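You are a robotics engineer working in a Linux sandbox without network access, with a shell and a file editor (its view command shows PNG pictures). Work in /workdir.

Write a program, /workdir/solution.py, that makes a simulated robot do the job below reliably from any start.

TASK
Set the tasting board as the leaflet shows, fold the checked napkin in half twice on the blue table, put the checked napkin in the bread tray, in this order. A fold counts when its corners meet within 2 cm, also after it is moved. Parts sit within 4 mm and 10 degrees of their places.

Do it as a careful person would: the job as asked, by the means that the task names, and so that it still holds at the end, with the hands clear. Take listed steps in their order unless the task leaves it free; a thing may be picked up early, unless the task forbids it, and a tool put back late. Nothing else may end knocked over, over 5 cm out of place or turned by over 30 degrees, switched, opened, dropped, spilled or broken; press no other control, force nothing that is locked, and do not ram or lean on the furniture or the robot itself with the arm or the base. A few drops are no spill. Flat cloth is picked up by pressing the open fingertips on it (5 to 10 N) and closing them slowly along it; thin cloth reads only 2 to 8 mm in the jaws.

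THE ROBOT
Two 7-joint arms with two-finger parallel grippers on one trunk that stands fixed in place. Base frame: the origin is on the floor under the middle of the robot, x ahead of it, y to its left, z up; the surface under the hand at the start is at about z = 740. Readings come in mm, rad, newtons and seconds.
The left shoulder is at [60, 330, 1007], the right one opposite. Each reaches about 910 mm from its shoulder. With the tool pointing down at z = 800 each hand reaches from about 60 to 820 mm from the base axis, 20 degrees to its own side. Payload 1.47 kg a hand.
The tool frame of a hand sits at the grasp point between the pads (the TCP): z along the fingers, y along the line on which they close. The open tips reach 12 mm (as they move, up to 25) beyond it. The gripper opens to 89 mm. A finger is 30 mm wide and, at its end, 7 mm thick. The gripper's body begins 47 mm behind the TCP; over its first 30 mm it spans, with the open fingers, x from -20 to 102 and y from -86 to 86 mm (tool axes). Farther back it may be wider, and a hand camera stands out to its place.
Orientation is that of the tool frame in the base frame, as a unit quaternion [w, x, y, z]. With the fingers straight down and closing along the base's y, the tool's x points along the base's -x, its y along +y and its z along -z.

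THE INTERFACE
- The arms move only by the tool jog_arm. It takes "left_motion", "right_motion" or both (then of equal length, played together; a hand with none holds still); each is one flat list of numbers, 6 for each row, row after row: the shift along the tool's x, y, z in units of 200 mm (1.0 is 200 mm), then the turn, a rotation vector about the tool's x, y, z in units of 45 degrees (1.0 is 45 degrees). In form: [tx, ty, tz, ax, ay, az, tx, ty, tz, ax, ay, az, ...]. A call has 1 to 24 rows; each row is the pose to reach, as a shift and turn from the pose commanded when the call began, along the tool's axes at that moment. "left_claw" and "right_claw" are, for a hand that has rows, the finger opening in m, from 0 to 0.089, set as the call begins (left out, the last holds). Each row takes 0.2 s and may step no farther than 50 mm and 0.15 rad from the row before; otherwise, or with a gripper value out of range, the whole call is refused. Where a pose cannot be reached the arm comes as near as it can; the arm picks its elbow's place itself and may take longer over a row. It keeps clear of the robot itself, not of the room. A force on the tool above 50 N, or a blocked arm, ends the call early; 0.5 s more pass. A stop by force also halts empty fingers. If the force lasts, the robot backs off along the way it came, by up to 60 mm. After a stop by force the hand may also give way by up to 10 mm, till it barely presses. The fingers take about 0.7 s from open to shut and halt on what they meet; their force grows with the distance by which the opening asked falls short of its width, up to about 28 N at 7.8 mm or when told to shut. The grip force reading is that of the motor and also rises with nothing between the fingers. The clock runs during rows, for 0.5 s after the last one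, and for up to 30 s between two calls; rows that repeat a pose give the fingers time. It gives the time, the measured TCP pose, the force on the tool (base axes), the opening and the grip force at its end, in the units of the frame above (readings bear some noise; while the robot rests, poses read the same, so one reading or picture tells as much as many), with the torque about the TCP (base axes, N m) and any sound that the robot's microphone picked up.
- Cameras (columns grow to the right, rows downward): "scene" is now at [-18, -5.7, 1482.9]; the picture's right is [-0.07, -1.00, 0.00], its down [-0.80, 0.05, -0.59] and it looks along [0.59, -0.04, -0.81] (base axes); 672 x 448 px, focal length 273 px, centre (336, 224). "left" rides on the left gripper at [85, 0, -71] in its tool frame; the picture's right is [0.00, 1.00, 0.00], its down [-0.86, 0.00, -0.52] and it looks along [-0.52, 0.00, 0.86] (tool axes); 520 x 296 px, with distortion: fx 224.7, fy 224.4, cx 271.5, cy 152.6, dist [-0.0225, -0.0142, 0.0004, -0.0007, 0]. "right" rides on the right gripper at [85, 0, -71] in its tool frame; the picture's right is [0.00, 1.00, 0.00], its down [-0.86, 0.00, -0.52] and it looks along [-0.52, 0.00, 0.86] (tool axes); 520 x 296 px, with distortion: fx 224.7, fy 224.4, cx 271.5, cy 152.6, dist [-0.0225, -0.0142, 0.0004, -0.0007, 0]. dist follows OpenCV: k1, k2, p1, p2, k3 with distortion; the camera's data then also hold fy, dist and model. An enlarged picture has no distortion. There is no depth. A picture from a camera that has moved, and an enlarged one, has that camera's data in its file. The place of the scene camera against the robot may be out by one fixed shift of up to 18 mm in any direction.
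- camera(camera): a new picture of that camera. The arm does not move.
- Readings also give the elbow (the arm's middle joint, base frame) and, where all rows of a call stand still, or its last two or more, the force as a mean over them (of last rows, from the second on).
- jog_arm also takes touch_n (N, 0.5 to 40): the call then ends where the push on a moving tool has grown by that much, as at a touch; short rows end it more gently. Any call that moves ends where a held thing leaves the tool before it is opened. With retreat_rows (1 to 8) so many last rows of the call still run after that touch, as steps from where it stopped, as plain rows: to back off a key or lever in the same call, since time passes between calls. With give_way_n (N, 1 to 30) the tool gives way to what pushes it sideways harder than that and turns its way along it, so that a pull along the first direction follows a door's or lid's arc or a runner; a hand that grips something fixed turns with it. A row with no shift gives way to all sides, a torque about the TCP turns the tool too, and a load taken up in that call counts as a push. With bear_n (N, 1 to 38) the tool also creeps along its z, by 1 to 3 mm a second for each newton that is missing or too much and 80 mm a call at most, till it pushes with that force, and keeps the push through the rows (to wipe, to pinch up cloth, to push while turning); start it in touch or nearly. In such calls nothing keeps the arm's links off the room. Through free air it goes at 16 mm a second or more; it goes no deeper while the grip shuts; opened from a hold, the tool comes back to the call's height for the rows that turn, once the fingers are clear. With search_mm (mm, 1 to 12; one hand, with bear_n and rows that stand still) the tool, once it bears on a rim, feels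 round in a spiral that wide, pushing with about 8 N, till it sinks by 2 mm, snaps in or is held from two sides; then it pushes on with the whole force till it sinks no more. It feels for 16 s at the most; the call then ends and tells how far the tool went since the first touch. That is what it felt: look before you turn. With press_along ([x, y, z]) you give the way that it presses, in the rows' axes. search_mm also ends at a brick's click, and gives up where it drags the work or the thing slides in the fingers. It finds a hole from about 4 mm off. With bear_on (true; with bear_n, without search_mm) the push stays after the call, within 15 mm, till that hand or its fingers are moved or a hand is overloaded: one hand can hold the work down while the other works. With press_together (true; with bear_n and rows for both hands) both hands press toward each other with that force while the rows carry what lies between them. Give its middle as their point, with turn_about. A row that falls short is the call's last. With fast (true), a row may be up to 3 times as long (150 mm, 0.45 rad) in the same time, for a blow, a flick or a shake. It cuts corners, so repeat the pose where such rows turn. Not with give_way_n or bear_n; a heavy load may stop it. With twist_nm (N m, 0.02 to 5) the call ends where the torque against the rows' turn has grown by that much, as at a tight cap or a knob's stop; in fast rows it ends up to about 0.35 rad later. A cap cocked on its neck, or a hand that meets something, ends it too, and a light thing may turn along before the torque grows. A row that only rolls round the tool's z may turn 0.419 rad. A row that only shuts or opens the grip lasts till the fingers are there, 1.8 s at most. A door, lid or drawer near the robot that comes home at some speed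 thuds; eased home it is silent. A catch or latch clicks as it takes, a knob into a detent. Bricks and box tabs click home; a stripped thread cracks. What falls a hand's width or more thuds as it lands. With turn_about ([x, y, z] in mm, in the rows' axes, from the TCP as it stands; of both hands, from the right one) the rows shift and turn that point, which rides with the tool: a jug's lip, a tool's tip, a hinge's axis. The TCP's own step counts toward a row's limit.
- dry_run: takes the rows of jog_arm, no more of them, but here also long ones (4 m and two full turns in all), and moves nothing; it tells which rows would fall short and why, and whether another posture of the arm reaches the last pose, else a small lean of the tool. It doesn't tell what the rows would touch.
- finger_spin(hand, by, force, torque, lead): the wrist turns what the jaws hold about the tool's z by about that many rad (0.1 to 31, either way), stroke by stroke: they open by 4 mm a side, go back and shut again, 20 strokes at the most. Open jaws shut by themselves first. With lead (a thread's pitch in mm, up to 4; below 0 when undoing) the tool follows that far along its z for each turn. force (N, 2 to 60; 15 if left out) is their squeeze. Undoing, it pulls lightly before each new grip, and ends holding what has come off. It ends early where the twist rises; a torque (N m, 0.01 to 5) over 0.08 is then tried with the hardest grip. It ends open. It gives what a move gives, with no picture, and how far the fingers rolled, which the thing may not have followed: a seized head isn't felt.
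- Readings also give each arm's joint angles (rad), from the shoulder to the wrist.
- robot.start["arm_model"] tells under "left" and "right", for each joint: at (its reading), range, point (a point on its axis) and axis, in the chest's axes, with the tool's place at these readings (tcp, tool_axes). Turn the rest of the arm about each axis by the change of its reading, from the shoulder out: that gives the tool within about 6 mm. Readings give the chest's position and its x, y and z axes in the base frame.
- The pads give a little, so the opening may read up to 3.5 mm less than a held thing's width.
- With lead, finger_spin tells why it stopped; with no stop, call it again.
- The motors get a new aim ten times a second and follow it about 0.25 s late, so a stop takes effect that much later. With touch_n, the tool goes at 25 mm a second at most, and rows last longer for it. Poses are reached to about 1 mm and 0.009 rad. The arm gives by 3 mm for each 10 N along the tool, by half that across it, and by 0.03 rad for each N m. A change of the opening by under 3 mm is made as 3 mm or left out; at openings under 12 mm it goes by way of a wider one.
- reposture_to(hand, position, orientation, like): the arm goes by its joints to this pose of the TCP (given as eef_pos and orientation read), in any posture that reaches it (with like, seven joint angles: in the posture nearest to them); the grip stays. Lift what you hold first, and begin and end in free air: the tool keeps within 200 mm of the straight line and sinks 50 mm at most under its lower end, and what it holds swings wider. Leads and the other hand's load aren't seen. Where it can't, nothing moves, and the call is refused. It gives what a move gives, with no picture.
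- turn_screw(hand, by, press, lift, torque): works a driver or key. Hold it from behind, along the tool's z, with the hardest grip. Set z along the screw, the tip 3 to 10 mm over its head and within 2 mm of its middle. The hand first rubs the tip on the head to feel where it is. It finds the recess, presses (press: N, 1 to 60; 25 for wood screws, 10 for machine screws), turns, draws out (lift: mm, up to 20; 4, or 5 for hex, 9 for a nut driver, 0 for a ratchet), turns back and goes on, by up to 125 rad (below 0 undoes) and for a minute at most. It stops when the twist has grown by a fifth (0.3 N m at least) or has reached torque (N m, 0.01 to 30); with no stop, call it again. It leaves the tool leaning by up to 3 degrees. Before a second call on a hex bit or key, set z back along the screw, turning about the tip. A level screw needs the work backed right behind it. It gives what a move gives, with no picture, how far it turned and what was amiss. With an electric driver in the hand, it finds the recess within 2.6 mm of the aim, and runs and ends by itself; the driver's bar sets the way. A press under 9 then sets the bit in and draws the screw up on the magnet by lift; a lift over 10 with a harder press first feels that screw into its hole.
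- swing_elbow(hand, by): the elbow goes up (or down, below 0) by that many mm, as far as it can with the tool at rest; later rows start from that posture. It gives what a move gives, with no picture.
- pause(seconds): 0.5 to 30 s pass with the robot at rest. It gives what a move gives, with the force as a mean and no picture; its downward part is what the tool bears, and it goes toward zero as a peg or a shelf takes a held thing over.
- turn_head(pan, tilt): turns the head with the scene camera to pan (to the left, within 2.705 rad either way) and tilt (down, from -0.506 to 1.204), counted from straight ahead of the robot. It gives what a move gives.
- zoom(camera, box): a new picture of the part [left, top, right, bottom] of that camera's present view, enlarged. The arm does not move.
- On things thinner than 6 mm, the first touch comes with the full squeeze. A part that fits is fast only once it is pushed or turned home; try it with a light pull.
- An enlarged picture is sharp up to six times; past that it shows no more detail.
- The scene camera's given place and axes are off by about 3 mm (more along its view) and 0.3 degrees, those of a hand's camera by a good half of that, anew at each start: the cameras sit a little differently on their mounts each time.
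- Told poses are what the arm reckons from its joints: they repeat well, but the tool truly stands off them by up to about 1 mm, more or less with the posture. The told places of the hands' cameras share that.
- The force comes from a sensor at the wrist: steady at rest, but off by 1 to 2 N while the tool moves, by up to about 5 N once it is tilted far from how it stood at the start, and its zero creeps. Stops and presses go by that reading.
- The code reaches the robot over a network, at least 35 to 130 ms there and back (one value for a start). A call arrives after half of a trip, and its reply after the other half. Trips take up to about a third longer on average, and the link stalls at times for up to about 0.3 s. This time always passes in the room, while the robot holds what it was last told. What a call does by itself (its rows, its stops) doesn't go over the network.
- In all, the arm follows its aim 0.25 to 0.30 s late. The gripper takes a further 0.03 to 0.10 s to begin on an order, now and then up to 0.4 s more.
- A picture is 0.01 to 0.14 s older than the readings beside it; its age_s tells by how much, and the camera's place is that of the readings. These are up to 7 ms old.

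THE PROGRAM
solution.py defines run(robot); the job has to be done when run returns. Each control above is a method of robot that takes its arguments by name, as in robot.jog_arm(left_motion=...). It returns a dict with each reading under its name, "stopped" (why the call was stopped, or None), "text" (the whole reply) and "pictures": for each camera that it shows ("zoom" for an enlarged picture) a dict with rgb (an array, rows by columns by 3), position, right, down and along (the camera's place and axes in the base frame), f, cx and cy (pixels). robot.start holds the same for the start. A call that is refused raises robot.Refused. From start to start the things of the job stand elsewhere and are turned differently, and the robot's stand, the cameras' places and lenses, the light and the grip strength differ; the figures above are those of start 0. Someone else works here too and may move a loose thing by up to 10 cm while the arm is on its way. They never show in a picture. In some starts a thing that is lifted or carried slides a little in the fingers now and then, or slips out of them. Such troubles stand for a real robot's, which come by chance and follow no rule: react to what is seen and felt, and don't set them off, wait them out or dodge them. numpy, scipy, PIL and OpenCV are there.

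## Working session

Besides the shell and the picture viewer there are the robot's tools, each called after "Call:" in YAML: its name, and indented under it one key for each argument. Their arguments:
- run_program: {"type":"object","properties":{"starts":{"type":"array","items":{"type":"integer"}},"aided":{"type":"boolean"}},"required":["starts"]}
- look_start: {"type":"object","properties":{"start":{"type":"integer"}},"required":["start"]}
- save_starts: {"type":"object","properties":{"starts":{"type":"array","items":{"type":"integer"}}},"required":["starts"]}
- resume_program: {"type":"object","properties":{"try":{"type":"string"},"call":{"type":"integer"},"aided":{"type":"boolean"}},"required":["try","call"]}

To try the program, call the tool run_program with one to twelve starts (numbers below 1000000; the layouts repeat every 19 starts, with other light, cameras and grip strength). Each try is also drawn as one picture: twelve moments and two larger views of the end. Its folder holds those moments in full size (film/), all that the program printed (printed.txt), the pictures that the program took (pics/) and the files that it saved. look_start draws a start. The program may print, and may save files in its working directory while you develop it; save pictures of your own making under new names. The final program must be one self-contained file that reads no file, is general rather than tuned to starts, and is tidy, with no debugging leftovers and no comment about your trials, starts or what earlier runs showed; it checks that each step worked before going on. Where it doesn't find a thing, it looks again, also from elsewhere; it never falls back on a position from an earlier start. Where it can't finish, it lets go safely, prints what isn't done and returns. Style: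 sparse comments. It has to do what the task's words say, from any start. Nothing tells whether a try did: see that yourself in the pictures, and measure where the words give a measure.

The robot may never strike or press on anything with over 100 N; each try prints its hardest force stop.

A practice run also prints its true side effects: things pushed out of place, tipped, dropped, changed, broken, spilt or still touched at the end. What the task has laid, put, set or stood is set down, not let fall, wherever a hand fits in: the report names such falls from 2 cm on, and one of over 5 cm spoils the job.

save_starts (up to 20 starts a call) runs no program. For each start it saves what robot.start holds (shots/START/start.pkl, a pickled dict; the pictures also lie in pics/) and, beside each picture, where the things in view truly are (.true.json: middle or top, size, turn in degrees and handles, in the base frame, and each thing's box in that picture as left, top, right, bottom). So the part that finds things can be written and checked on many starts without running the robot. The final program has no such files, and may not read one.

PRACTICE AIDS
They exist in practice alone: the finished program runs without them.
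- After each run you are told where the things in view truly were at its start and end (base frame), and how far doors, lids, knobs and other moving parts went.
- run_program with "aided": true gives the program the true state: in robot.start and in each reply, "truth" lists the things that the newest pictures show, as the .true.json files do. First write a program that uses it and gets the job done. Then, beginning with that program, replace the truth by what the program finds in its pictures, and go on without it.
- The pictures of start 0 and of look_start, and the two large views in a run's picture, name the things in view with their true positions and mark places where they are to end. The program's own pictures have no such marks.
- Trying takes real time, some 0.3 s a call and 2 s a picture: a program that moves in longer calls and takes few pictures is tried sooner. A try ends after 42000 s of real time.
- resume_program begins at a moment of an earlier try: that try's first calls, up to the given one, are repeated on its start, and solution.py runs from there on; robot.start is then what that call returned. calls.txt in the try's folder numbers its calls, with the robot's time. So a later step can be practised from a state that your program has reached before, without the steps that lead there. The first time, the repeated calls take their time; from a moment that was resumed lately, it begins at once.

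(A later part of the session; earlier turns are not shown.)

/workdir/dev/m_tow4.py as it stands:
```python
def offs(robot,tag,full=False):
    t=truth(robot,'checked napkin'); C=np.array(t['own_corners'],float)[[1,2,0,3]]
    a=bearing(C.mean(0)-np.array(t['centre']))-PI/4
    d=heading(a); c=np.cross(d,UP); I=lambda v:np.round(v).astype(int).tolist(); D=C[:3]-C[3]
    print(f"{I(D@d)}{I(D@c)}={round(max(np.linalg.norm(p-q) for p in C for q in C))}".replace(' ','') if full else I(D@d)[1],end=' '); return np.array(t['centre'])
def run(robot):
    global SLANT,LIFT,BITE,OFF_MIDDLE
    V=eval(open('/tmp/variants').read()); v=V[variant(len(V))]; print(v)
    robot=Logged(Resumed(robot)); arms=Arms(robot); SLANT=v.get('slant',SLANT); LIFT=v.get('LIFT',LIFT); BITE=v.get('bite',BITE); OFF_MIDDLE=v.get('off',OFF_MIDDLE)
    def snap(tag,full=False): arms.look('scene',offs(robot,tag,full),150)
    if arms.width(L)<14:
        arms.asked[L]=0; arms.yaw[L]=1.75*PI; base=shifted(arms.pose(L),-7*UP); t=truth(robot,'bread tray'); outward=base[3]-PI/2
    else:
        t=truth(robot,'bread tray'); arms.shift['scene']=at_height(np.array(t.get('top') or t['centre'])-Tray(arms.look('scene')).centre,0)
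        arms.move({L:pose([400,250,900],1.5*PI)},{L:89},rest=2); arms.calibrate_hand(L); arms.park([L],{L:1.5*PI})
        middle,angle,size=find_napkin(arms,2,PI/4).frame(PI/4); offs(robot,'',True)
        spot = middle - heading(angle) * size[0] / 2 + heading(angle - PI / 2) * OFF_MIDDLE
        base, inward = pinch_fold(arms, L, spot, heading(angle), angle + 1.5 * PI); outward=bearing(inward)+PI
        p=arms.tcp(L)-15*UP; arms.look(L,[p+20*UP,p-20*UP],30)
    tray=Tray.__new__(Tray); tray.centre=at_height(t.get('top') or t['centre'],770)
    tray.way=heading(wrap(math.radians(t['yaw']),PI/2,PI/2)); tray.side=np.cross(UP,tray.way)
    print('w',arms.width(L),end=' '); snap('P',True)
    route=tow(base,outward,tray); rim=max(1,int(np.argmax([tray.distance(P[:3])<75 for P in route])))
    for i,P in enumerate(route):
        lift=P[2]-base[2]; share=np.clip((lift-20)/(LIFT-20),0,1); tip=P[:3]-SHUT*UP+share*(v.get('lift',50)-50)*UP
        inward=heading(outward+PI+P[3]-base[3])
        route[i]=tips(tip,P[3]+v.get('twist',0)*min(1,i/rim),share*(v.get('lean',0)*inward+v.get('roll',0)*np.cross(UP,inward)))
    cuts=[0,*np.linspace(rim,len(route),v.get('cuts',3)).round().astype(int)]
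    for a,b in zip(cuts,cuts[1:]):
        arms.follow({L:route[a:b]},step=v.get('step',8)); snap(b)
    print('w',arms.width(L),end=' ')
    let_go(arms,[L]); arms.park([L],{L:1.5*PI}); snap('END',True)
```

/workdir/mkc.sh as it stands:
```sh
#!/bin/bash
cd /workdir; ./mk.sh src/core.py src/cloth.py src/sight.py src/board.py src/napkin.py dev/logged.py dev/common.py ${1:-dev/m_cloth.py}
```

Call:
run_program:
  starts: [159,160,161,162,163,164,165,166,167,168,169,170]

```text
start 159: the program ran to its end; ended at 518 s after 372 calls; force stops 0; side effects: none; picture: runs/147_start159/film.png
truly, at the start (base frame, mm): beer tasting board middle [686.0, -250.0, 751.0], turned -87.0 degrees; tasting glass middle [541.0, -137.0, 784.0], turned 119.0 degrees; wheat beer card middle [370.0, -308.0, 770.0], turned -90.0 degrees; tasting glass middle [467.0, -220.0, 784.0], turned 8.0 degrees; pale beer card middle [370.0, -175.0, 770.0], turned -90.0 degrees; tasting glass middle [556.0, -398.0, 784.0], turned 128.0 degrees; amber beer card middle [370.0, -374.0, 770.0], turned -90.0 degrees; tasting glass middle [412.0, -475.0, 784.0], turned 50.0 degrees; hoppy beer card middle [370.0, -242.0, 770.0], turned -90.0 degrees; checked napkin middle [555.0, 101.0, 740.0], its own corners [[361.0, 279.0, 741.0], [380.0, -83.0, 741.0], [740.0, -71.0, 741.0], [720.0, 292.0, 741.0]], 100% lying open; blue table top [645.0, 70.0, 740.0], turned -90.0 degrees; bread tray top [496.0, 450.0, 745.0], turned -105.0 degrees; bread tray middle [496.0, 450.0, 755.0], turned -105.0 degrees
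truly, at the end (base frame, mm): beer tasting board middle [686.0, -250.0, 751.0], turned -87.0 degrees; tasting glass middle [696.0, -141.0, 793.0], turned 118.0 degrees; wheat beer card middle [638.0, -143.0, 774.0], turned -87.0 degrees; tasting glass middle [701.0, -211.0, 793.0], turned 7.0 degrees; pale beer card middle [642.0, -216.0, 774.0], turned -87.0 degrees; tasting glass middle [708.0, -356.0, 793.0], turned 128.0 degrees; amber beer card middle [646.0, -287.0, 774.0], turned -87.0 degrees; tasting glass middle [705.0, -284.0, 793.0], turned 49.0 degrees; hoppy beer card middle [651.0, -359.0, 774.0], turned -87.0 degrees; checked napkin middle [490.0, 454.0, 749.0], its own corners [[526.0, 334.0, 747.0], [527.0, 334.0, 748.0], [535.0, 342.0, 753.0], [531.0, 343.0, 746.0]], 26% lying open; blue table top [645.0, 70.0, 740.0], turned -90.0 degrees; bread tray top [497.0, 456.0, 745.0], turned -105.0 degrees; bread tray middle [497.0, 456.0, 755.0], turned -105.0 degrees

start 160: the program ran to its end; ended at 671 s after 503 calls; force stops 0; side effects: none; picture: runs/147_start160/film.png
truly, at the start (base frame, mm): beer tasting board middle [627.0, -309.0, 751.0], turned -86.0 degrees; tasting glass middle [380.0, -339.0, 784.0], turned -169.0 degrees; wheat beer card middle [320.0, -358.0, 770.0], turned -90.0 degrees; tasting glass middle [456.0, -457.0, 784.0], turned -77.0 degrees; pale beer card middle [320.0, -226.0, 770.0], turned -90.0 degrees; tasting glass middle [506.0, -342.0, 784.0], turned -175.0 degrees; amber beer card middle [320.0, -424.0, 770.0], turned -90.0 degrees; tasting glass middle [262.0, -256.0, 784.0], turned 85.0 degrees; hoppy beer card middle [320.0, -292.0, 770.0], turned -90.0 degrees; checked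 napkin middle [497.0, 40.0, 740.0], its own corners [[319.0, 234.0, 741.0], [306.0, -128.0, 741.0], [666.0, -148.0, 741.0], [679.0, 215.0, 741.0]], 100% lying open; blue table top [595.0, 20.0, 740.0], turned -90.0 degrees; bread tray top [574.0, 402.0, 745.0], turned -87.0 degrees
truly, at the end (base frame, mm): beer tasting board middle [628.0, -309.0, 751.0], turned -86.0 degrees; tasting glass middle [642.0, -272.0, 793.0], turned -169.0 degrees; wheat beer card middle [578.0, -204.0, 774.0], turned -86.0 degrees; tasting glass middle [652.0, -415.0, 793.0], turned -76.0 degrees; pale beer card middle [583.0, -276.0, 774.0], turned -86.0 degrees; tasting glass middle [647.0, -342.0, 793.0], turned -175.0 degrees; amber beer card middle [588.0, -347.0, 774.0], turned 94.0 degrees; tasting glass middle [635.0, -200.0, 793.0], turned 35.0 degrees; hoppy beer card middle [593.0, -421.0, 774.0], turned -86.0 degrees; checked napkin middle [556.0, 398.0, 749.0], its own corners [[627.0, 292.0, 747.0], [618.0, 296.0, 749.0], [625.0, 305.0, 753.0], [641.0, 305.0, 746.0]], 27% lying open; blue table top [595.0, 20.0, 740.0], turned -90.0 degrees; bread tray top [574.0, 402.0, 745.0], turned -87.0 degrees; domed lid middle [480.0, 885.0, 748.0], turned -90.0 degrees; bread tray middle [574.0, 402.0, 755.0], turned -87.0 degrees
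an arm was stopped: stopped in row 1 (right hand): the held thing left the tool; the commanded pose is now the measured one; trying again
an arm was stopped: stopped in row 24 (right hand): the held thing left the tool; the commanded pose is now the measured one; trying again

start 161: the program ran to its end; ended at 701 s after 478 calls; force stops 0; side effects: none; picture: runs/147_start161/film.png
truly, at the start (base frame, mm): beer tasting board middle [585.0, -340.0, 751.0], turned 85.0 degrees; tasting glass middle [461.0, -175.0, 784.0], turned 168.0 degrees; wheat beer card middle [270.0, -308.0, 770.0], turned -90.0 degrees; tasting glass middle [337.0, -490.0, 784.0], turned -4.0 degrees; pale beer card middle [270.0, -176.0, 770.0], turned -90.0 degrees; tasting glass middle [334.0, -360.0, 784.0], turned 42.0 degrees; amber beer card middle [270.0, -374.0, 770.0], turned -90.0 degrees; tasting glass middle [440.0, -444.0, 784.0], turned 89.0 degrees; hoppy beer card middle [270.0, -242.0, 770.0], turned -90.0 degrees; checked napkin middle [441.0, 81.0, 740.0], its own corners [[286.0, 293.0, 741.0], [233.0, -65.0, 741.0], [588.0, -124.0, 741.0], [641.0, 235.0, 741.0]], 100% lying open; blue table top [545.0, 70.0, 740.0], turned -90.0 degrees; bread tray top [476.0, 451.0, 745.0], turned -82.0 degrees; leaflet middle [770.0, -222.0, 873.0], turned -89.0 degrees
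truly, at the end (base frame, mm): beer tasting board middle [585.0, -340.0, 751.0], turned 85.0 degrees; tasting glass middle [579.0, -230.0, 793.0], turned 169.0 degrees; wheat beer card middle [617.0, -451.0, 774.0], turned 85.0 degrees; tasting glass middle [572.0, -304.0, 793.0], turned -4.0 degrees; pale beer card middle [624.0, -379.0, 774.0], turned 85.0 degrees; tasting glass middle [565.0, -375.0, 793.0], turned 42.0 degrees; amber beer card middle [631.0, -308.0, 774.0], turned 85.0 degrees; tasting glass middle [560.0, -446.0, 793.0], turned 88.0 degrees; hoppy beer card middle [637.0, -236.0, 774.0], turned 85.0 degrees; checked napkin middle [470.0, 458.0, 748.0], its own corners [[557.0, 365.0, 747.0], [550.0, 366.0, 748.0], [553.0, 374.0, 751.0], [558.0, 375.0, 746.0]], 26% lying open; blue table top [545.0, 70.0, 740.0], turned -90.0 degrees; bread tray top [476.0, 451.0, 745.0], turned -82.0 degrees; bread tray middle [476.0, 451.0, 755.0], turned -82.0 degrees
an arm was stopped: stopped in row 13 (right hand): the held thing left the tool; the commanded pose is now the measured one; trying again

start 162: the program ran to its end; ended at 718 s after 500 calls; force stops 0; side effects: none; picture: runs/147_start162/film.png
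truly, at the start (base frame, mm): beer tasting board middle [666.0, -297.0, 751.0], turned -101.0 degrees; tasting glass middle [515.0, -176.0, 784.0], turned 23.0 degrees; wheat beer card middle [370.0, -308.0, 770.0], turned -90.0 degrees; tasting glass middle [321.0, -152.0, 784.0], turned -11.0 degrees; pale beer card middle [370.0, -175.0, 770.0], turned -90.0 degrees; tasting glass middle [496.0, -290.0, 784.0], turned -99.0 degrees; amber beer card middle [370.0, -374.0, 770.0], turned -90.0 degrees; tasting glass middle [429.0, -403.0, 784.0], turned 141.0 degrees; hoppy beer card middle [370.0, -242.0, 770.0], turned -90.0 degrees; checked napkin middle [547.0, 102.0, 740.0], its own corners [[366.0, 293.0, 741.0], [360.0, -70.0, 741.0], [719.0, -83.0, 741.0], [725.0, 281.0, 741.0]], 100% lying open; blue table top [645.0, 70.0, 740.0], turned -90.0 degrees; bread tray top [477.0, 481.0, 745.0], turned -110.0 degrees
truly, at the end (base frame, mm): beer tasting board middle [665.0, -297.0, 751.0], turned -101.0 degrees; tasting glass middle [701.0, -195.0, 793.0], turned 22.0 degrees; wheat beer card middle [644.0, -184.0, 774.0], turned -101.0 degrees; tasting glass middle [687.0, -264.0, 793.0], turned -61.0 degrees; pale beer card middle [631.0, -254.0, 774.0], turned 79.0 degrees; tasting glass middle [674.0, -336.0, 793.0], turned -99.0 degrees; amber beer card middle [617.0, -325.0, 774.0], turned -101.0 degrees; tasting glass middle [658.0, -407.0, 793.0], turned 144.0 degrees; hoppy beer card middle [603.0, -394.0, 774.0], turned -101.0 degrees; checked napkin middle [485.0, 481.0, 748.0], its own corners [[516.0, 358.0, 747.0], [516.0, 363.0, 748.0], [520.0, 367.0, 752.0], [520.0, 365.0, 746.0]], 26% lying open; blue table top [645.0, 70.0, 740.0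], turned -90.0 degrees; bread tray top [477.0, 481.0, 745.0], turned -110.0 degrees; bread tray middle [477.0, 481.0, 755.0], turned -110.0 degrees
an arm was stopped: stopped in row 11 (right hand): the held thing left the tool; the commanded pose is now the measured one; trying again

start 163: the program ran to its end; ended at 575 s after 411 calls; force stops 0; side effects: none; picture: runs/147_start163/film.png
truly, at the start (base frame, mm): beer tasting board middle [638.0, -420.0, 751.0], turned -88.0 degrees; tasting glass middle [423.0, -342.0, 784.0], turned 39.0 degrees; wheat beer card middle [320.0, -458.0, 770.0], turned -90.0 degrees; tasting glass middle [270.0, -293.0, 784.0], turned 65.0 degrees; pale beer card middle [320.0, -326.0, 770.0], turned -90.0 degrees; tasting glass middle [250.0, -419.0, 784.0], turned -108.0 degrees; amber beer card middle [320.0, -524.0, 770.0], turned -90.0 degrees; tasting glass middle [407.0, -505.0, 784.0], turned 98.0 degrees; hoppy beer card middle [320.0, -392.0, 770.0], turned -90.0 degrees; checked napkin middle [496.0, -57.0, 740.0], its own corners [[314.0, 133.0, 741.0], [309.0, -230.0, 741.0], [669.0, -241.0, 741.0], [673.0, 122.0, 741.0]], 100% lying open; blue table top [595.0, -80.0, 740.0], turned -90.0 degrees; bread tray top [525.0, 330.0, 745.0], turned -78.0 degrees
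truly, at the end (base frame, mm): beer tasting board middle [638.0, -420.0, 751.0], turned -88.0 degrees; tasting glass middle [650.0, -310.0, 793.0], turned 42.0 degrees; wheat beer card middle [592.0, -313.0, 774.0], turned -88.0 degrees; tasting glass middle [652.0, -382.0, 793.0], turned 25.0 degrees; pale beer card middle [595.0, -385.0, 774.0], turned -88.0 degrees; tasting glass middle [656.0, -455.0, 793.0], turned -103.0 degrees; amber beer card middle [598.0, -458.0, 774.0], turned -88.0 degrees; tasting glass middle [659.0, -527.0, 793.0], turned 94.0 degrees; hoppy beer card middle [601.0, -529.0, 774.0], turned -88.0 degrees; checked napkin middle [519.0, 330.0, 749.0], its own corners [[612.0, 244.0, 746.0], [609.0, 245.0, 747.0], [613.0, 256.0, 752.0], [613.0, 258.0, 746.0]], 26% lying open; blue table top [595.0, -80.0, 740.0], turned -90.0 degrees; bread tray top [525.0, 330.0, 745.0], turned -78.0 degrees; domed lid middle [480.0, 785.0, 748.0], turned -90.0 degrees; strawberry tiramisu cup middle [480.0, 875.0, 770.0], turned -50.0 degrees; domed lid middle [570.0, 785.0, 748.0], turned -90.0 degrees; bread tray middle [525.0, 330.0, 755.0], turned -78.0 degrees
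an arm was stopped: stopped in row 5 (right hand): the held thing left the tool; the commanded pose is now the measured one; trying again
the glass is not where it was; trying again

start 164: the program ran to its end; ended at 560 s after 387 calls; force stops 0; side effects: none; picture: runs/147_start164/film.png
truly, at the start (base frame, mm): beer tasting board middle [602.0, -334.0, 751.0], turned 88.0 degrees; tasting glass middle [427.0, -155.0, 784.0], turned 2.0 degrees; wheat beer card middle [320.0, -308.0, 770.0], turned -90.0 degrees; tasting glass middle [471.0, -327.0, 784.0], turned 115.0 degrees; pale beer card middle [320.0, -176.0, 770.0], turned -90.0 degrees; tasting glass middle [422.0, -235.0, 784.0], turned -71.0 degrees; amber beer card middle [320.0, -374.0, 770.0], turned -90.0 degrees; tasting glass middle [437.0, -491.0, 784.0], turned 147.0 degrees; hoppy beer card middle [320.0, -242.0, 770.0], turned -90.0 degrees; checked napkin middle [449.0, 94.0, 740.0], its own corners [[266.0, 283.0, 741.0], [263.0, -79.0, 741.0], [623.0, -89.0, 741.0], [626.0, 274.0, 741.0]], 100% lying open; blue table top [595.0, 70.0, 740.0], turned -90.0 degrees; bread tray top [488.0, 428.0, 745.0], turned -92.0 degrees
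truly, at the end (base frame, mm): beer tasting board middle [602.0, -334.0, 751.0], turned 88.0 degrees; tasting glass middle [586.0, -368.0, 793.0], turned 1.0 degrees; wheat beer card middle [640.0, -443.0, 774.0], turned 88.0 degrees; tasting glass middle [588.0, -298.0, 793.0], turned 115.0 degrees; pale beer card middle [643.0, -371.0, 774.0], turned 88.0 degrees; tasting glass middle [591.0, -227.0, 793.0], turned -71.0 degrees; amber beer card middle [645.0, -300.0, 774.0], turned 88.0 degrees; tasting glass middle [582.0, -440.0, 793.0], turned 147.0 degrees; hoppy beer card middle [648.0, -228.0, 774.0], turned 87.0 degrees; checked napkin middle [478.0, 430.0, 748.0], its own corners [[538.0, 317.0, 747.0], [535.0, 322.0, 748.0], [538.0, 327.0, 752.0], [538.0, 327.0, 746.0]], 26% lying open; blue table top [595.0, 70.0, 740.0], turned -90.0 degrees; bread tray top [488.0, 428.0, 745.0], turned -92.0 degrees; bread tray middle [488.0, 428.0, 755.0], turned -92.0 degrees

start 165: the program ran to its end; ended at 643 s after 436 calls; force stops 0; side effects: none; picture: runs/147_start165/film.png
truly, at the start (base frame, mm): beer tasting board middle [720.0, -357.0, 751.0], turned 90.0 degrees; tasting glass middle [601.0, -241.0, 784.0], turned 94.0 degrees; wheat beer card middle [420.0, -308.0, 770.0], turned -90.0 degrees; tasting glass middle [556.0, -419.0, 784.0], turned 150.0 degrees; pale beer card middle [420.0, -175.0, 770.0], turned -90.0 degrees; tasting glass middle [369.0, -139.0, 784.0], turned 109.0 degrees; amber beer card middle [420.0, -374.0, 770.0], turned -90.0 degrees; tasting glass middle [541.0, -335.0, 784.0], turned 166.0 degrees; hoppy beer card middle [420.0, -242.0, 770.0], turned -90.0 degrees; checked napkin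 middle [585.0, 50.0, 740.0], its own corners [[402.0, 240.0, 741.0], [399.0, -123.0, 741.0], [759.0, -133.0, 741.0], [762.0, 230.0, 741.0]], 100% lying open; blue table top [695.0, 70.0, 740.0], turned -90.0 degrees; bread tray top [612.0, 435.0, 745.0], turned -103.0 degrees; bread tray middle [612.0, 435.0, 755.0], turned -103.0 degrees
truly, at the end (base frame, mm): beer tasting board middle [721.0, -357.0, 751.0], turned 90.0 degrees; tasting glass middle [703.0, -248.0, 793.0], turned 94.0 degrees; wheat beer card middle [762.0, -464.0, 774.0], turned 90.0 degrees; tasting glass middle [705.0, -394.0, 793.0], turned 150.0 degrees; pale beer card middle [763.0, -392.0, 774.0], turned 90.0 degrees; tasting glass middle [705.0, -463.0, 793.0], turned 75.0 degrees; amber beer card middle [763.0, -320.0, 774.0], turned 90.0 degrees; tasting glass middle [705.0, -320.0, 793.0], turned 166.0 degrees; hoppy beer card middle [759.0, -249.0, 774.0], turned 90.0 degrees; checked napkin middle [605.0, 440.0, 749.0], its own corners [[648.0, 319.0, 747.0], [634.0, 324.0, 749.0], [643.0, 327.0, 752.0], [653.0, 328.0, 746.0]], 26% lying open; blue table top [695.0, 70.0, 740.0], turned -90.0 degrees; bread tray top [612.0, 435.0, 745.0], turned -103.0 degrees; bread tray middle [612.0, 435.0, 755.0], turned -103.0 degrees
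an arm was stopped: stopped in row 3 (right hand): the held thing left the tool; the commanded pose is now the measured one; trying again

start 166: the program ran to its end; ended at 643 s after 456 calls; force stops 0; side effects: none; picture: runs/147_start166/film.png
truly, at the start (base frame, mm): beer tasting board middle [657.0, -221.0, 751.0], turned -80.0 degrees; tasting glass middle [494.0, -111.0, 784.0], turned 54.0 degrees; wheat beer card middle [370.0, -258.0, 770.0], turned -90.0 degrees; tasting glass middle [312.0, -174.0, 784.0], turned -94.0 degrees; pale beer card middle [370.0, -125.0, 770.0], turned -90.0 degrees; tasting glass middle [333.0, -453.0, 784.0], turned 179.0 degrees; amber beer card middle [370.0, -324.0, 770.0], turned -90.0 degrees; tasting glass middle [489.0, -415.0, 784.0], turned -59.0 degrees; hoppy beer card middle [370.0, -192.0, 770.0], turned -90.0 degrees; checked napkin middle [507.0, 146.0, 740.0], its own corners [[312.0, 323.0, 741.0], [333.0, -39.0, 741.0], [693.0, -25.0, 741.0], [671.0, 338.0, 741.0]], 100% lying open; blue table top [645.0, 120.0, 740.0], turned -90.0 degrees; bread tray top [541.0, 522.0, 745.0], turned -97.0 degrees
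truly, at the end (base frame, mm): beer tasting board middle [658.0, -221.0, 751.0], turned -80.0 degrees; tasting glass middle [655.0, -111.0, 793.0], turned 53.0 degrees; wheat beer card middle [597.0, -122.0, 774.0], turned 100.0 degrees; tasting glass middle [667.0, -182.0, 793.0], turned -144.0 degrees; pale beer card middle [610.0, -193.0, 774.0], turned -80.0 degrees; tasting glass middle [680.0, -252.0, 793.0], turned 178.0 degrees; amber beer card middle [622.0, -264.0, 774.0], turned -80.0 degrees; tasting glass middle [693.0, -324.0, 793.0], turned -59.0 degrees; hoppy beer card middle [636.0, -334.0, 774.0], turned -80.0 degrees; checked napkin middle [530.0, 525.0, 748.0], its own corners [[579.0, 408.0, 747.0], [570.0, 410.0, 748.0], [576.0, 416.0, 752.0], [580.0, 418.0, 746.0]], 27% lying open; blue table top [645.0, 120.0, 740.0], turned -90.0 degrees; bread tray top [541.0, 522.0, 745.0], turned -97.0 degrees; bread tray middle [541.0, 522.0, 755.0], turned -97.0 degrees
the glass is not where it was; trying again
an arm was stopped: stopped in row 15 (right hand): the held thing left the tool; the commanded pose is now the measured one; trying again

start 167: the program ran to its end; ended at 570 s after 417 calls; force stops 0; side effects: none; picture: runs/147_start167/film.png
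truly, at the start (base frame, mm): beer tasting board middle [661.0, -245.0, 751.0], turned -96.0 degrees; tasting glass middle [476.0, -230.0, 784.0], turned 130.0 degrees; wheat beer card middle [370.0, -308.0, 770.0], turned -90.0 degrees; tasting glass middle [460.0, -464.0, 784.0], turned -94.0 degrees; pale beer card middle [370.0, -175.0, 770.0], turned -90.0 degrees; tasting glass middle [503.0, -381.0, 784.0], turned -138.0 degrees; amber beer card middle [370.0, -374.0, 770.0], turned -90.0 degrees; tasting glass middle [366.0, -462.0, 784.0], turned 103.0 degrees; hoppy beer card middle [370.0, -242.0, 770.0], turned -90.0 degrees; checked napkin middle [537.0, 73.0, 741.0], its own corners [[364.0, 270.0, 741.0], [344.0, -92.0, 741.0], [698.0, -112.0, 770.0], [723.0, 243.0, 741.0]], 100% lying open; blue table top [645.0, 70.0, 740.0], turned -90.0 degrees; bread tray top [574.0, 426.0, 745.0], turned -84.0 degrees
truly, at the end (base frame, mm): beer tasting board middle [660.0, -245.0, 751.0], turned -95.0 degrees; tasting glass middle [673.0, -282.0, 793.0], turned 130.0 degrees; wheat beer card middle [629.0, -133.0, 774.0], turned -95.0 degrees; tasting glass middle [678.0, -211.0, 793.0], turned -87.0 degrees; pale beer card middle [622.0, -204.0, 774.0], turned -95.0 degrees; tasting glass middle [666.0, -354.0, 793.0], turned -137.0 degrees; amber beer card middle [615.0, -278.0, 774.0], turned -95.0 degrees; tasting glass middle [687.0, -138.0, 793.0], turned 103.0 degrees; hoppy beer card middle [608.0, -349.0, 774.0], turned -95.0 degrees; checked napkin middle [569.0, 429.0, 749.0], its own corners [[645.0, 330.0, 747.0], [641.0, 333.0, 748.0], [643.0, 337.0, 752.0], [650.0, 338.0, 746.0]], 26% lying open; blue table top [645.0, 70.0, 740.0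], turned -90.0 degrees; bread tray top [574.0, 426.0, 745.0], turned -84.0 degrees; bread tray middle [574.0, 426.0, 755.0], turned -84.0 degrees
an arm was stopped: stopped in row 3 (right hand): the held thing left the tool; the commanded pose is now the measured one; trying again

start 168: the program ran to its end; ended at 520 s after 376 calls; force stops 0; side effects: none; picture: runs/147_start168/film.png
truly, at the start (base frame, mm): beer tasting board middle [588.0, -335.0, 751.0], turned -88.0 degrees; tasting glass middle [470.0, -224.0, 784.0], turned -151.0 degrees; wheat beer card middle [370.0, -358.0, 770.0], turned -90.0 degrees; tasting glass middle [288.0, -329.0, 784.0], turned 54.0 degrees; pale beer card middle [370.0, -225.0, 770.0], turned -90.0 degrees; tasting glass middle [470.0, -486.0, 784.0], turned 116.0 degrees; amber beer card middle [370.0, -424.0, 770.0], turned -90.0 degrees; tasting glass middle [383.0, -516.0, 784.0], turned 156.0 degrees; hoppy beer card middle [370.0, -292.0, 770.0], turned -90.0 degrees; checked napkin middle [517.0, 52.0, 740.0], its own corners [[343.0, 249.0, 741.0], [323.0, -113.0, 741.0], [682.0, -139.0, 741.0], [702.0, 224.0, 741.0]], 100% lying open; blue table top [645.0, 20.0, 740.0], turned -90.0 degrees; bread tray top [602.0, 439.0, 745.0], turned -107.0 degrees
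truly, at the end (base frame, mm): beer tasting board middle [589.0, -335.0, 751.0], turned -88.0 degrees; tasting glass middle [603.0, -227.0, 793.0], turned -150.0 degrees; wheat beer card middle [543.0, -228.0, 774.0], turned -88.0 degrees; tasting glass middle [605.0, -298.0, 793.0], turned 54.0 degrees; pale beer card middle [546.0, -300.0, 774.0], turned -88.0 degrees; tasting glass middle [610.0, -442.0, 793.0], turned 116.0 degrees; amber beer card middle [548.0, -372.0, 774.0], turned -88.0 degrees; tasting glass middle [607.0, -370.0, 793.0], turned 156.0 degrees; hoppy beer card middle [550.0, -444.0, 774.0], turned -88.0 degrees; checked napkin middle [597.0, 446.0, 748.0], its own corners [[627.0, 320.0, 747.0], [619.0, 326.0, 749.0], [626.0, 332.0, 752.0], [631.0, 331.0, 746.0]], 27% lying open; blue table top [645.0, 20.0, 740.0], turned -90.0 degrees; bread tray top [602.0, 439.0, 745.0], turned -107.0 degrees; bread tray middle [602.0, 439.0, 755.0], turned -107.0 degrees; domed lid middle [530.0, 885.0, 748.0], turned -90.0 degrees

start 169: the program ran to its end; ended at 619 s after 404 calls; force stops 0; side effects: none; picture: runs/147_start169/film.png
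truly, at the start (base frame, mm): beer tasting board middle [696.0, -337.0, 751.0], turned 71.0 degrees; tasting glass middle [493.0, -179.0, 784.0], turned -18.0 degrees; wheat beer card middle [420.0, -358.0, 770.0], turned -90.0 degrees; tasting glass middle [534.0, -323.0, 784.0], turned -154.0 degrees; pale beer card middle [420.0, -225.0, 770.0], turned -90.0 degrees; tasting glass middle [474.0, -523.0, 784.0], turned 129.0 degrees; amber beer card middle [420.0, -424.0, 770.0], turned -90.0 degrees; tasting glass middle [352.0, -210.0, 784.0], turned -144.0 degrees; hoppy beer card middle [420.0, -292.0, 770.0], turned -90.0 degrees; checked napkin middle [563.0, 62.0, 740.0], its own corners [[379.0, 250.0, 741.0], [378.0, -112.0, 741.0], [738.0, -120.0, 741.0], [739.0, 243.0, 741.0]], 100% lying open; blue table top [695.0, 20.0, 740.0], turned -90.0 degrees; bread tray top [591.0, 406.0, 745.0], turned -87.0 degrees
truly, at the end (base frame, mm): beer tasting board middle [696.0, -337.0, 751.0], turned 71.0 degrees; tasting glass middle [717.0, -228.0, 793.0], turned -19.0 degrees; wheat beer card middle [700.0, -451.0, 774.0], turned 70.0 degrees; tasting glass middle [669.0, -364.0, 793.0], turned -154.0 degrees; pale beer card middle [724.0, -384.0, 774.0], turned 71.0 degrees; tasting glass middle [645.0, -433.0, 793.0], turned 128.0 degrees; amber beer card middle [748.0, -316.0, 774.0], turned 71.0 degrees; tasting glass middle [693.0, -298.0, 793.0], turned -154.0 degrees; hoppy beer card middle [769.0, -249.0, 774.0], turned 70.0 degrees; checked napkin middle [575.0, 409.0, 749.0], its own corners [[644.0, 304.0, 746.0], [640.0, 306.0, 747.0], [643.0, 312.0, 750.0], [660.0, 320.0, 746.0]], 27% lying open; blue table top [695.0, 20.0, 740.0],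 turned -90.0 degrees; bread tray top [591.0, 406.0, 745.0], turned -87.0 degrees; bread tray middle [591.0, 406.0, 755.0], turned -87.0 degrees

start 170: the program ran to its end; ended at 540 s after 400 calls; force stops 0; side effects: none; picture: runs/147_start170/film.png
truly, at the start (base frame, mm): beer tasting board middle [626.0, -311.0, 751.0], turned -85.0 degrees; tasting glass middle [494.0, -225.0, 784.0], turned 0.0 degrees; wheat beer card middle [370.0, -358.0, 770.0], turned -90.0 degrees; tasting glass middle [292.0, -270.0, 784.0], turned 32.0 degrees; pale beer card middle [370.0, -225.0, 770.0], turned -90.0 degrees; tasting glass middle [502.0, -345.0, 784.0], turned 157.0 degrees; amber beer card middle [370.0, -424.0, 770.0], turned -90.0 degrees; tasting glass middle [429.0, -526.0, 784.0], turned 22.0 degrees; hoppy beer card middle [370.0, -292.0, 770.0], turned -90.0 degrees; checked napkin middle [563.0, 48.0, 741.0], its own corners [[376.0, 233.0, 741.0], [381.0, -130.0, 741.0], [733.0, -127.0, 760.0], [735.0, 232.0, 741.0]], 100% lying open; blue table top [645.0, 20.0, 740.0], turned -90.0 degrees; bread tray top [642.0, 448.0, 745.0], turned -93.0 degrees
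truly, at the end (base frame, mm): beer tasting board middle [626.0, -311.0, 751.0], turned -85.0 degrees; tasting glass middle [632.0, -201.0, 793.0], turned -10.0 degrees; wheat beer card middle [575.0, -207.0, 774.0], turned -85.0 degrees; tasting glass middle [639.0, -273.0, 793.0], turned 32.0 degrees; pale beer card middle [581.0, -278.0, 774.0], turned -85.0 degrees; tasting glass middle [646.0, -344.0, 793.0], turned 158.0 degrees; amber beer card middle [588.0, -351.0, 774.0], turned -85.0 degrees; tasting glass middle [652.0, -416.0, 793.0], turned 22.0 degrees; hoppy beer card middle [594.0, -422.0, 774.0], turned -85.0 degrees; checked napkin middle [644.0, 438.0, 748.0], its own corners [[715.0, 333.0, 747.0], [710.0, 333.0, 748.0], [717.0, 342.0, 753.0], [716.0, 346.0, 746.0]], 26% lying open; blue table top [645.0, 20.0, 740.0], turned -90.0 degrees; bread tray top [642.0, 448.0, 745.0], turned -93.0 degrees; domed lid middle [530.0, 885.0, 748.0], turned -90.0 degrees
an arm was stopped: stopped in row 5 (right hand): the held thing left the tool; the commanded pose is now the measured one; trying again
```

```bash
cd /workdir; cp -r src src_bak15; grep -n "pinch<pinch_fold" runs/147_start160/log.txt | tail -1 | cut -c1-120;  grep -n "pinch<pinch_fold" runs/147_start169/log.txt | tail -1 | cut -c1-120; for n in 159 161 162 163 164 165 166 167 168 170; do grep "pinch<pinch_fold\|jog_ar carry" runs/147_start$n/log.txt | tail -7 | grep -o "w[0-9.]*$" | sed -n '1,3p;$p' | tr '\n' ' '; echo -n "| "; done; sed -i 's/if full else I(D@d)\[1\]/if full else f"{I(D@d)[1]}\/{I(D@c)[0]},{I(D@c)[2]}"/; s/cuts=\[0,\*np/cuts=[0,rim\/\/2,*np/' dev/m_tow4.py; rm -f /tmp/variant_*; echo "[dict(cuts=6)]" > /tmp/variants; ./mkc.sh dev/m_tow4.py
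```

```text
489:489 jog_ar pinch<pinch_fold<carry<put_in_tray | l [588.7, -14.4, 772.6] F[-0.1, 0.0, -0.8] w3.2
390:390 jog_ar pinch<pinch_fold<carry<put_in_tray | l [599.4, 11.5, 774.4] F[0.0, -0.3, 1.0] w3.2
w10.0 w10.0 w2.4 w2.4 | w3.2 w2.9 w2.9 w2.9 | w2.7 w2.7 w2.7 w2.7 | w2.7 w2.7 w2.7 w2.7 | w2.7 w2.7 w2.7 w2.7 | w2.9 w2.9 w2.9 w2.9 | w2.9 w2.9 w2.9 w2.9 | w3.1 w3.1 w2.7 w2.7 | w2.9 w2.9 w2.9 w2.9 | w10.4 w10.8 w10.4 w10.8 | 
```

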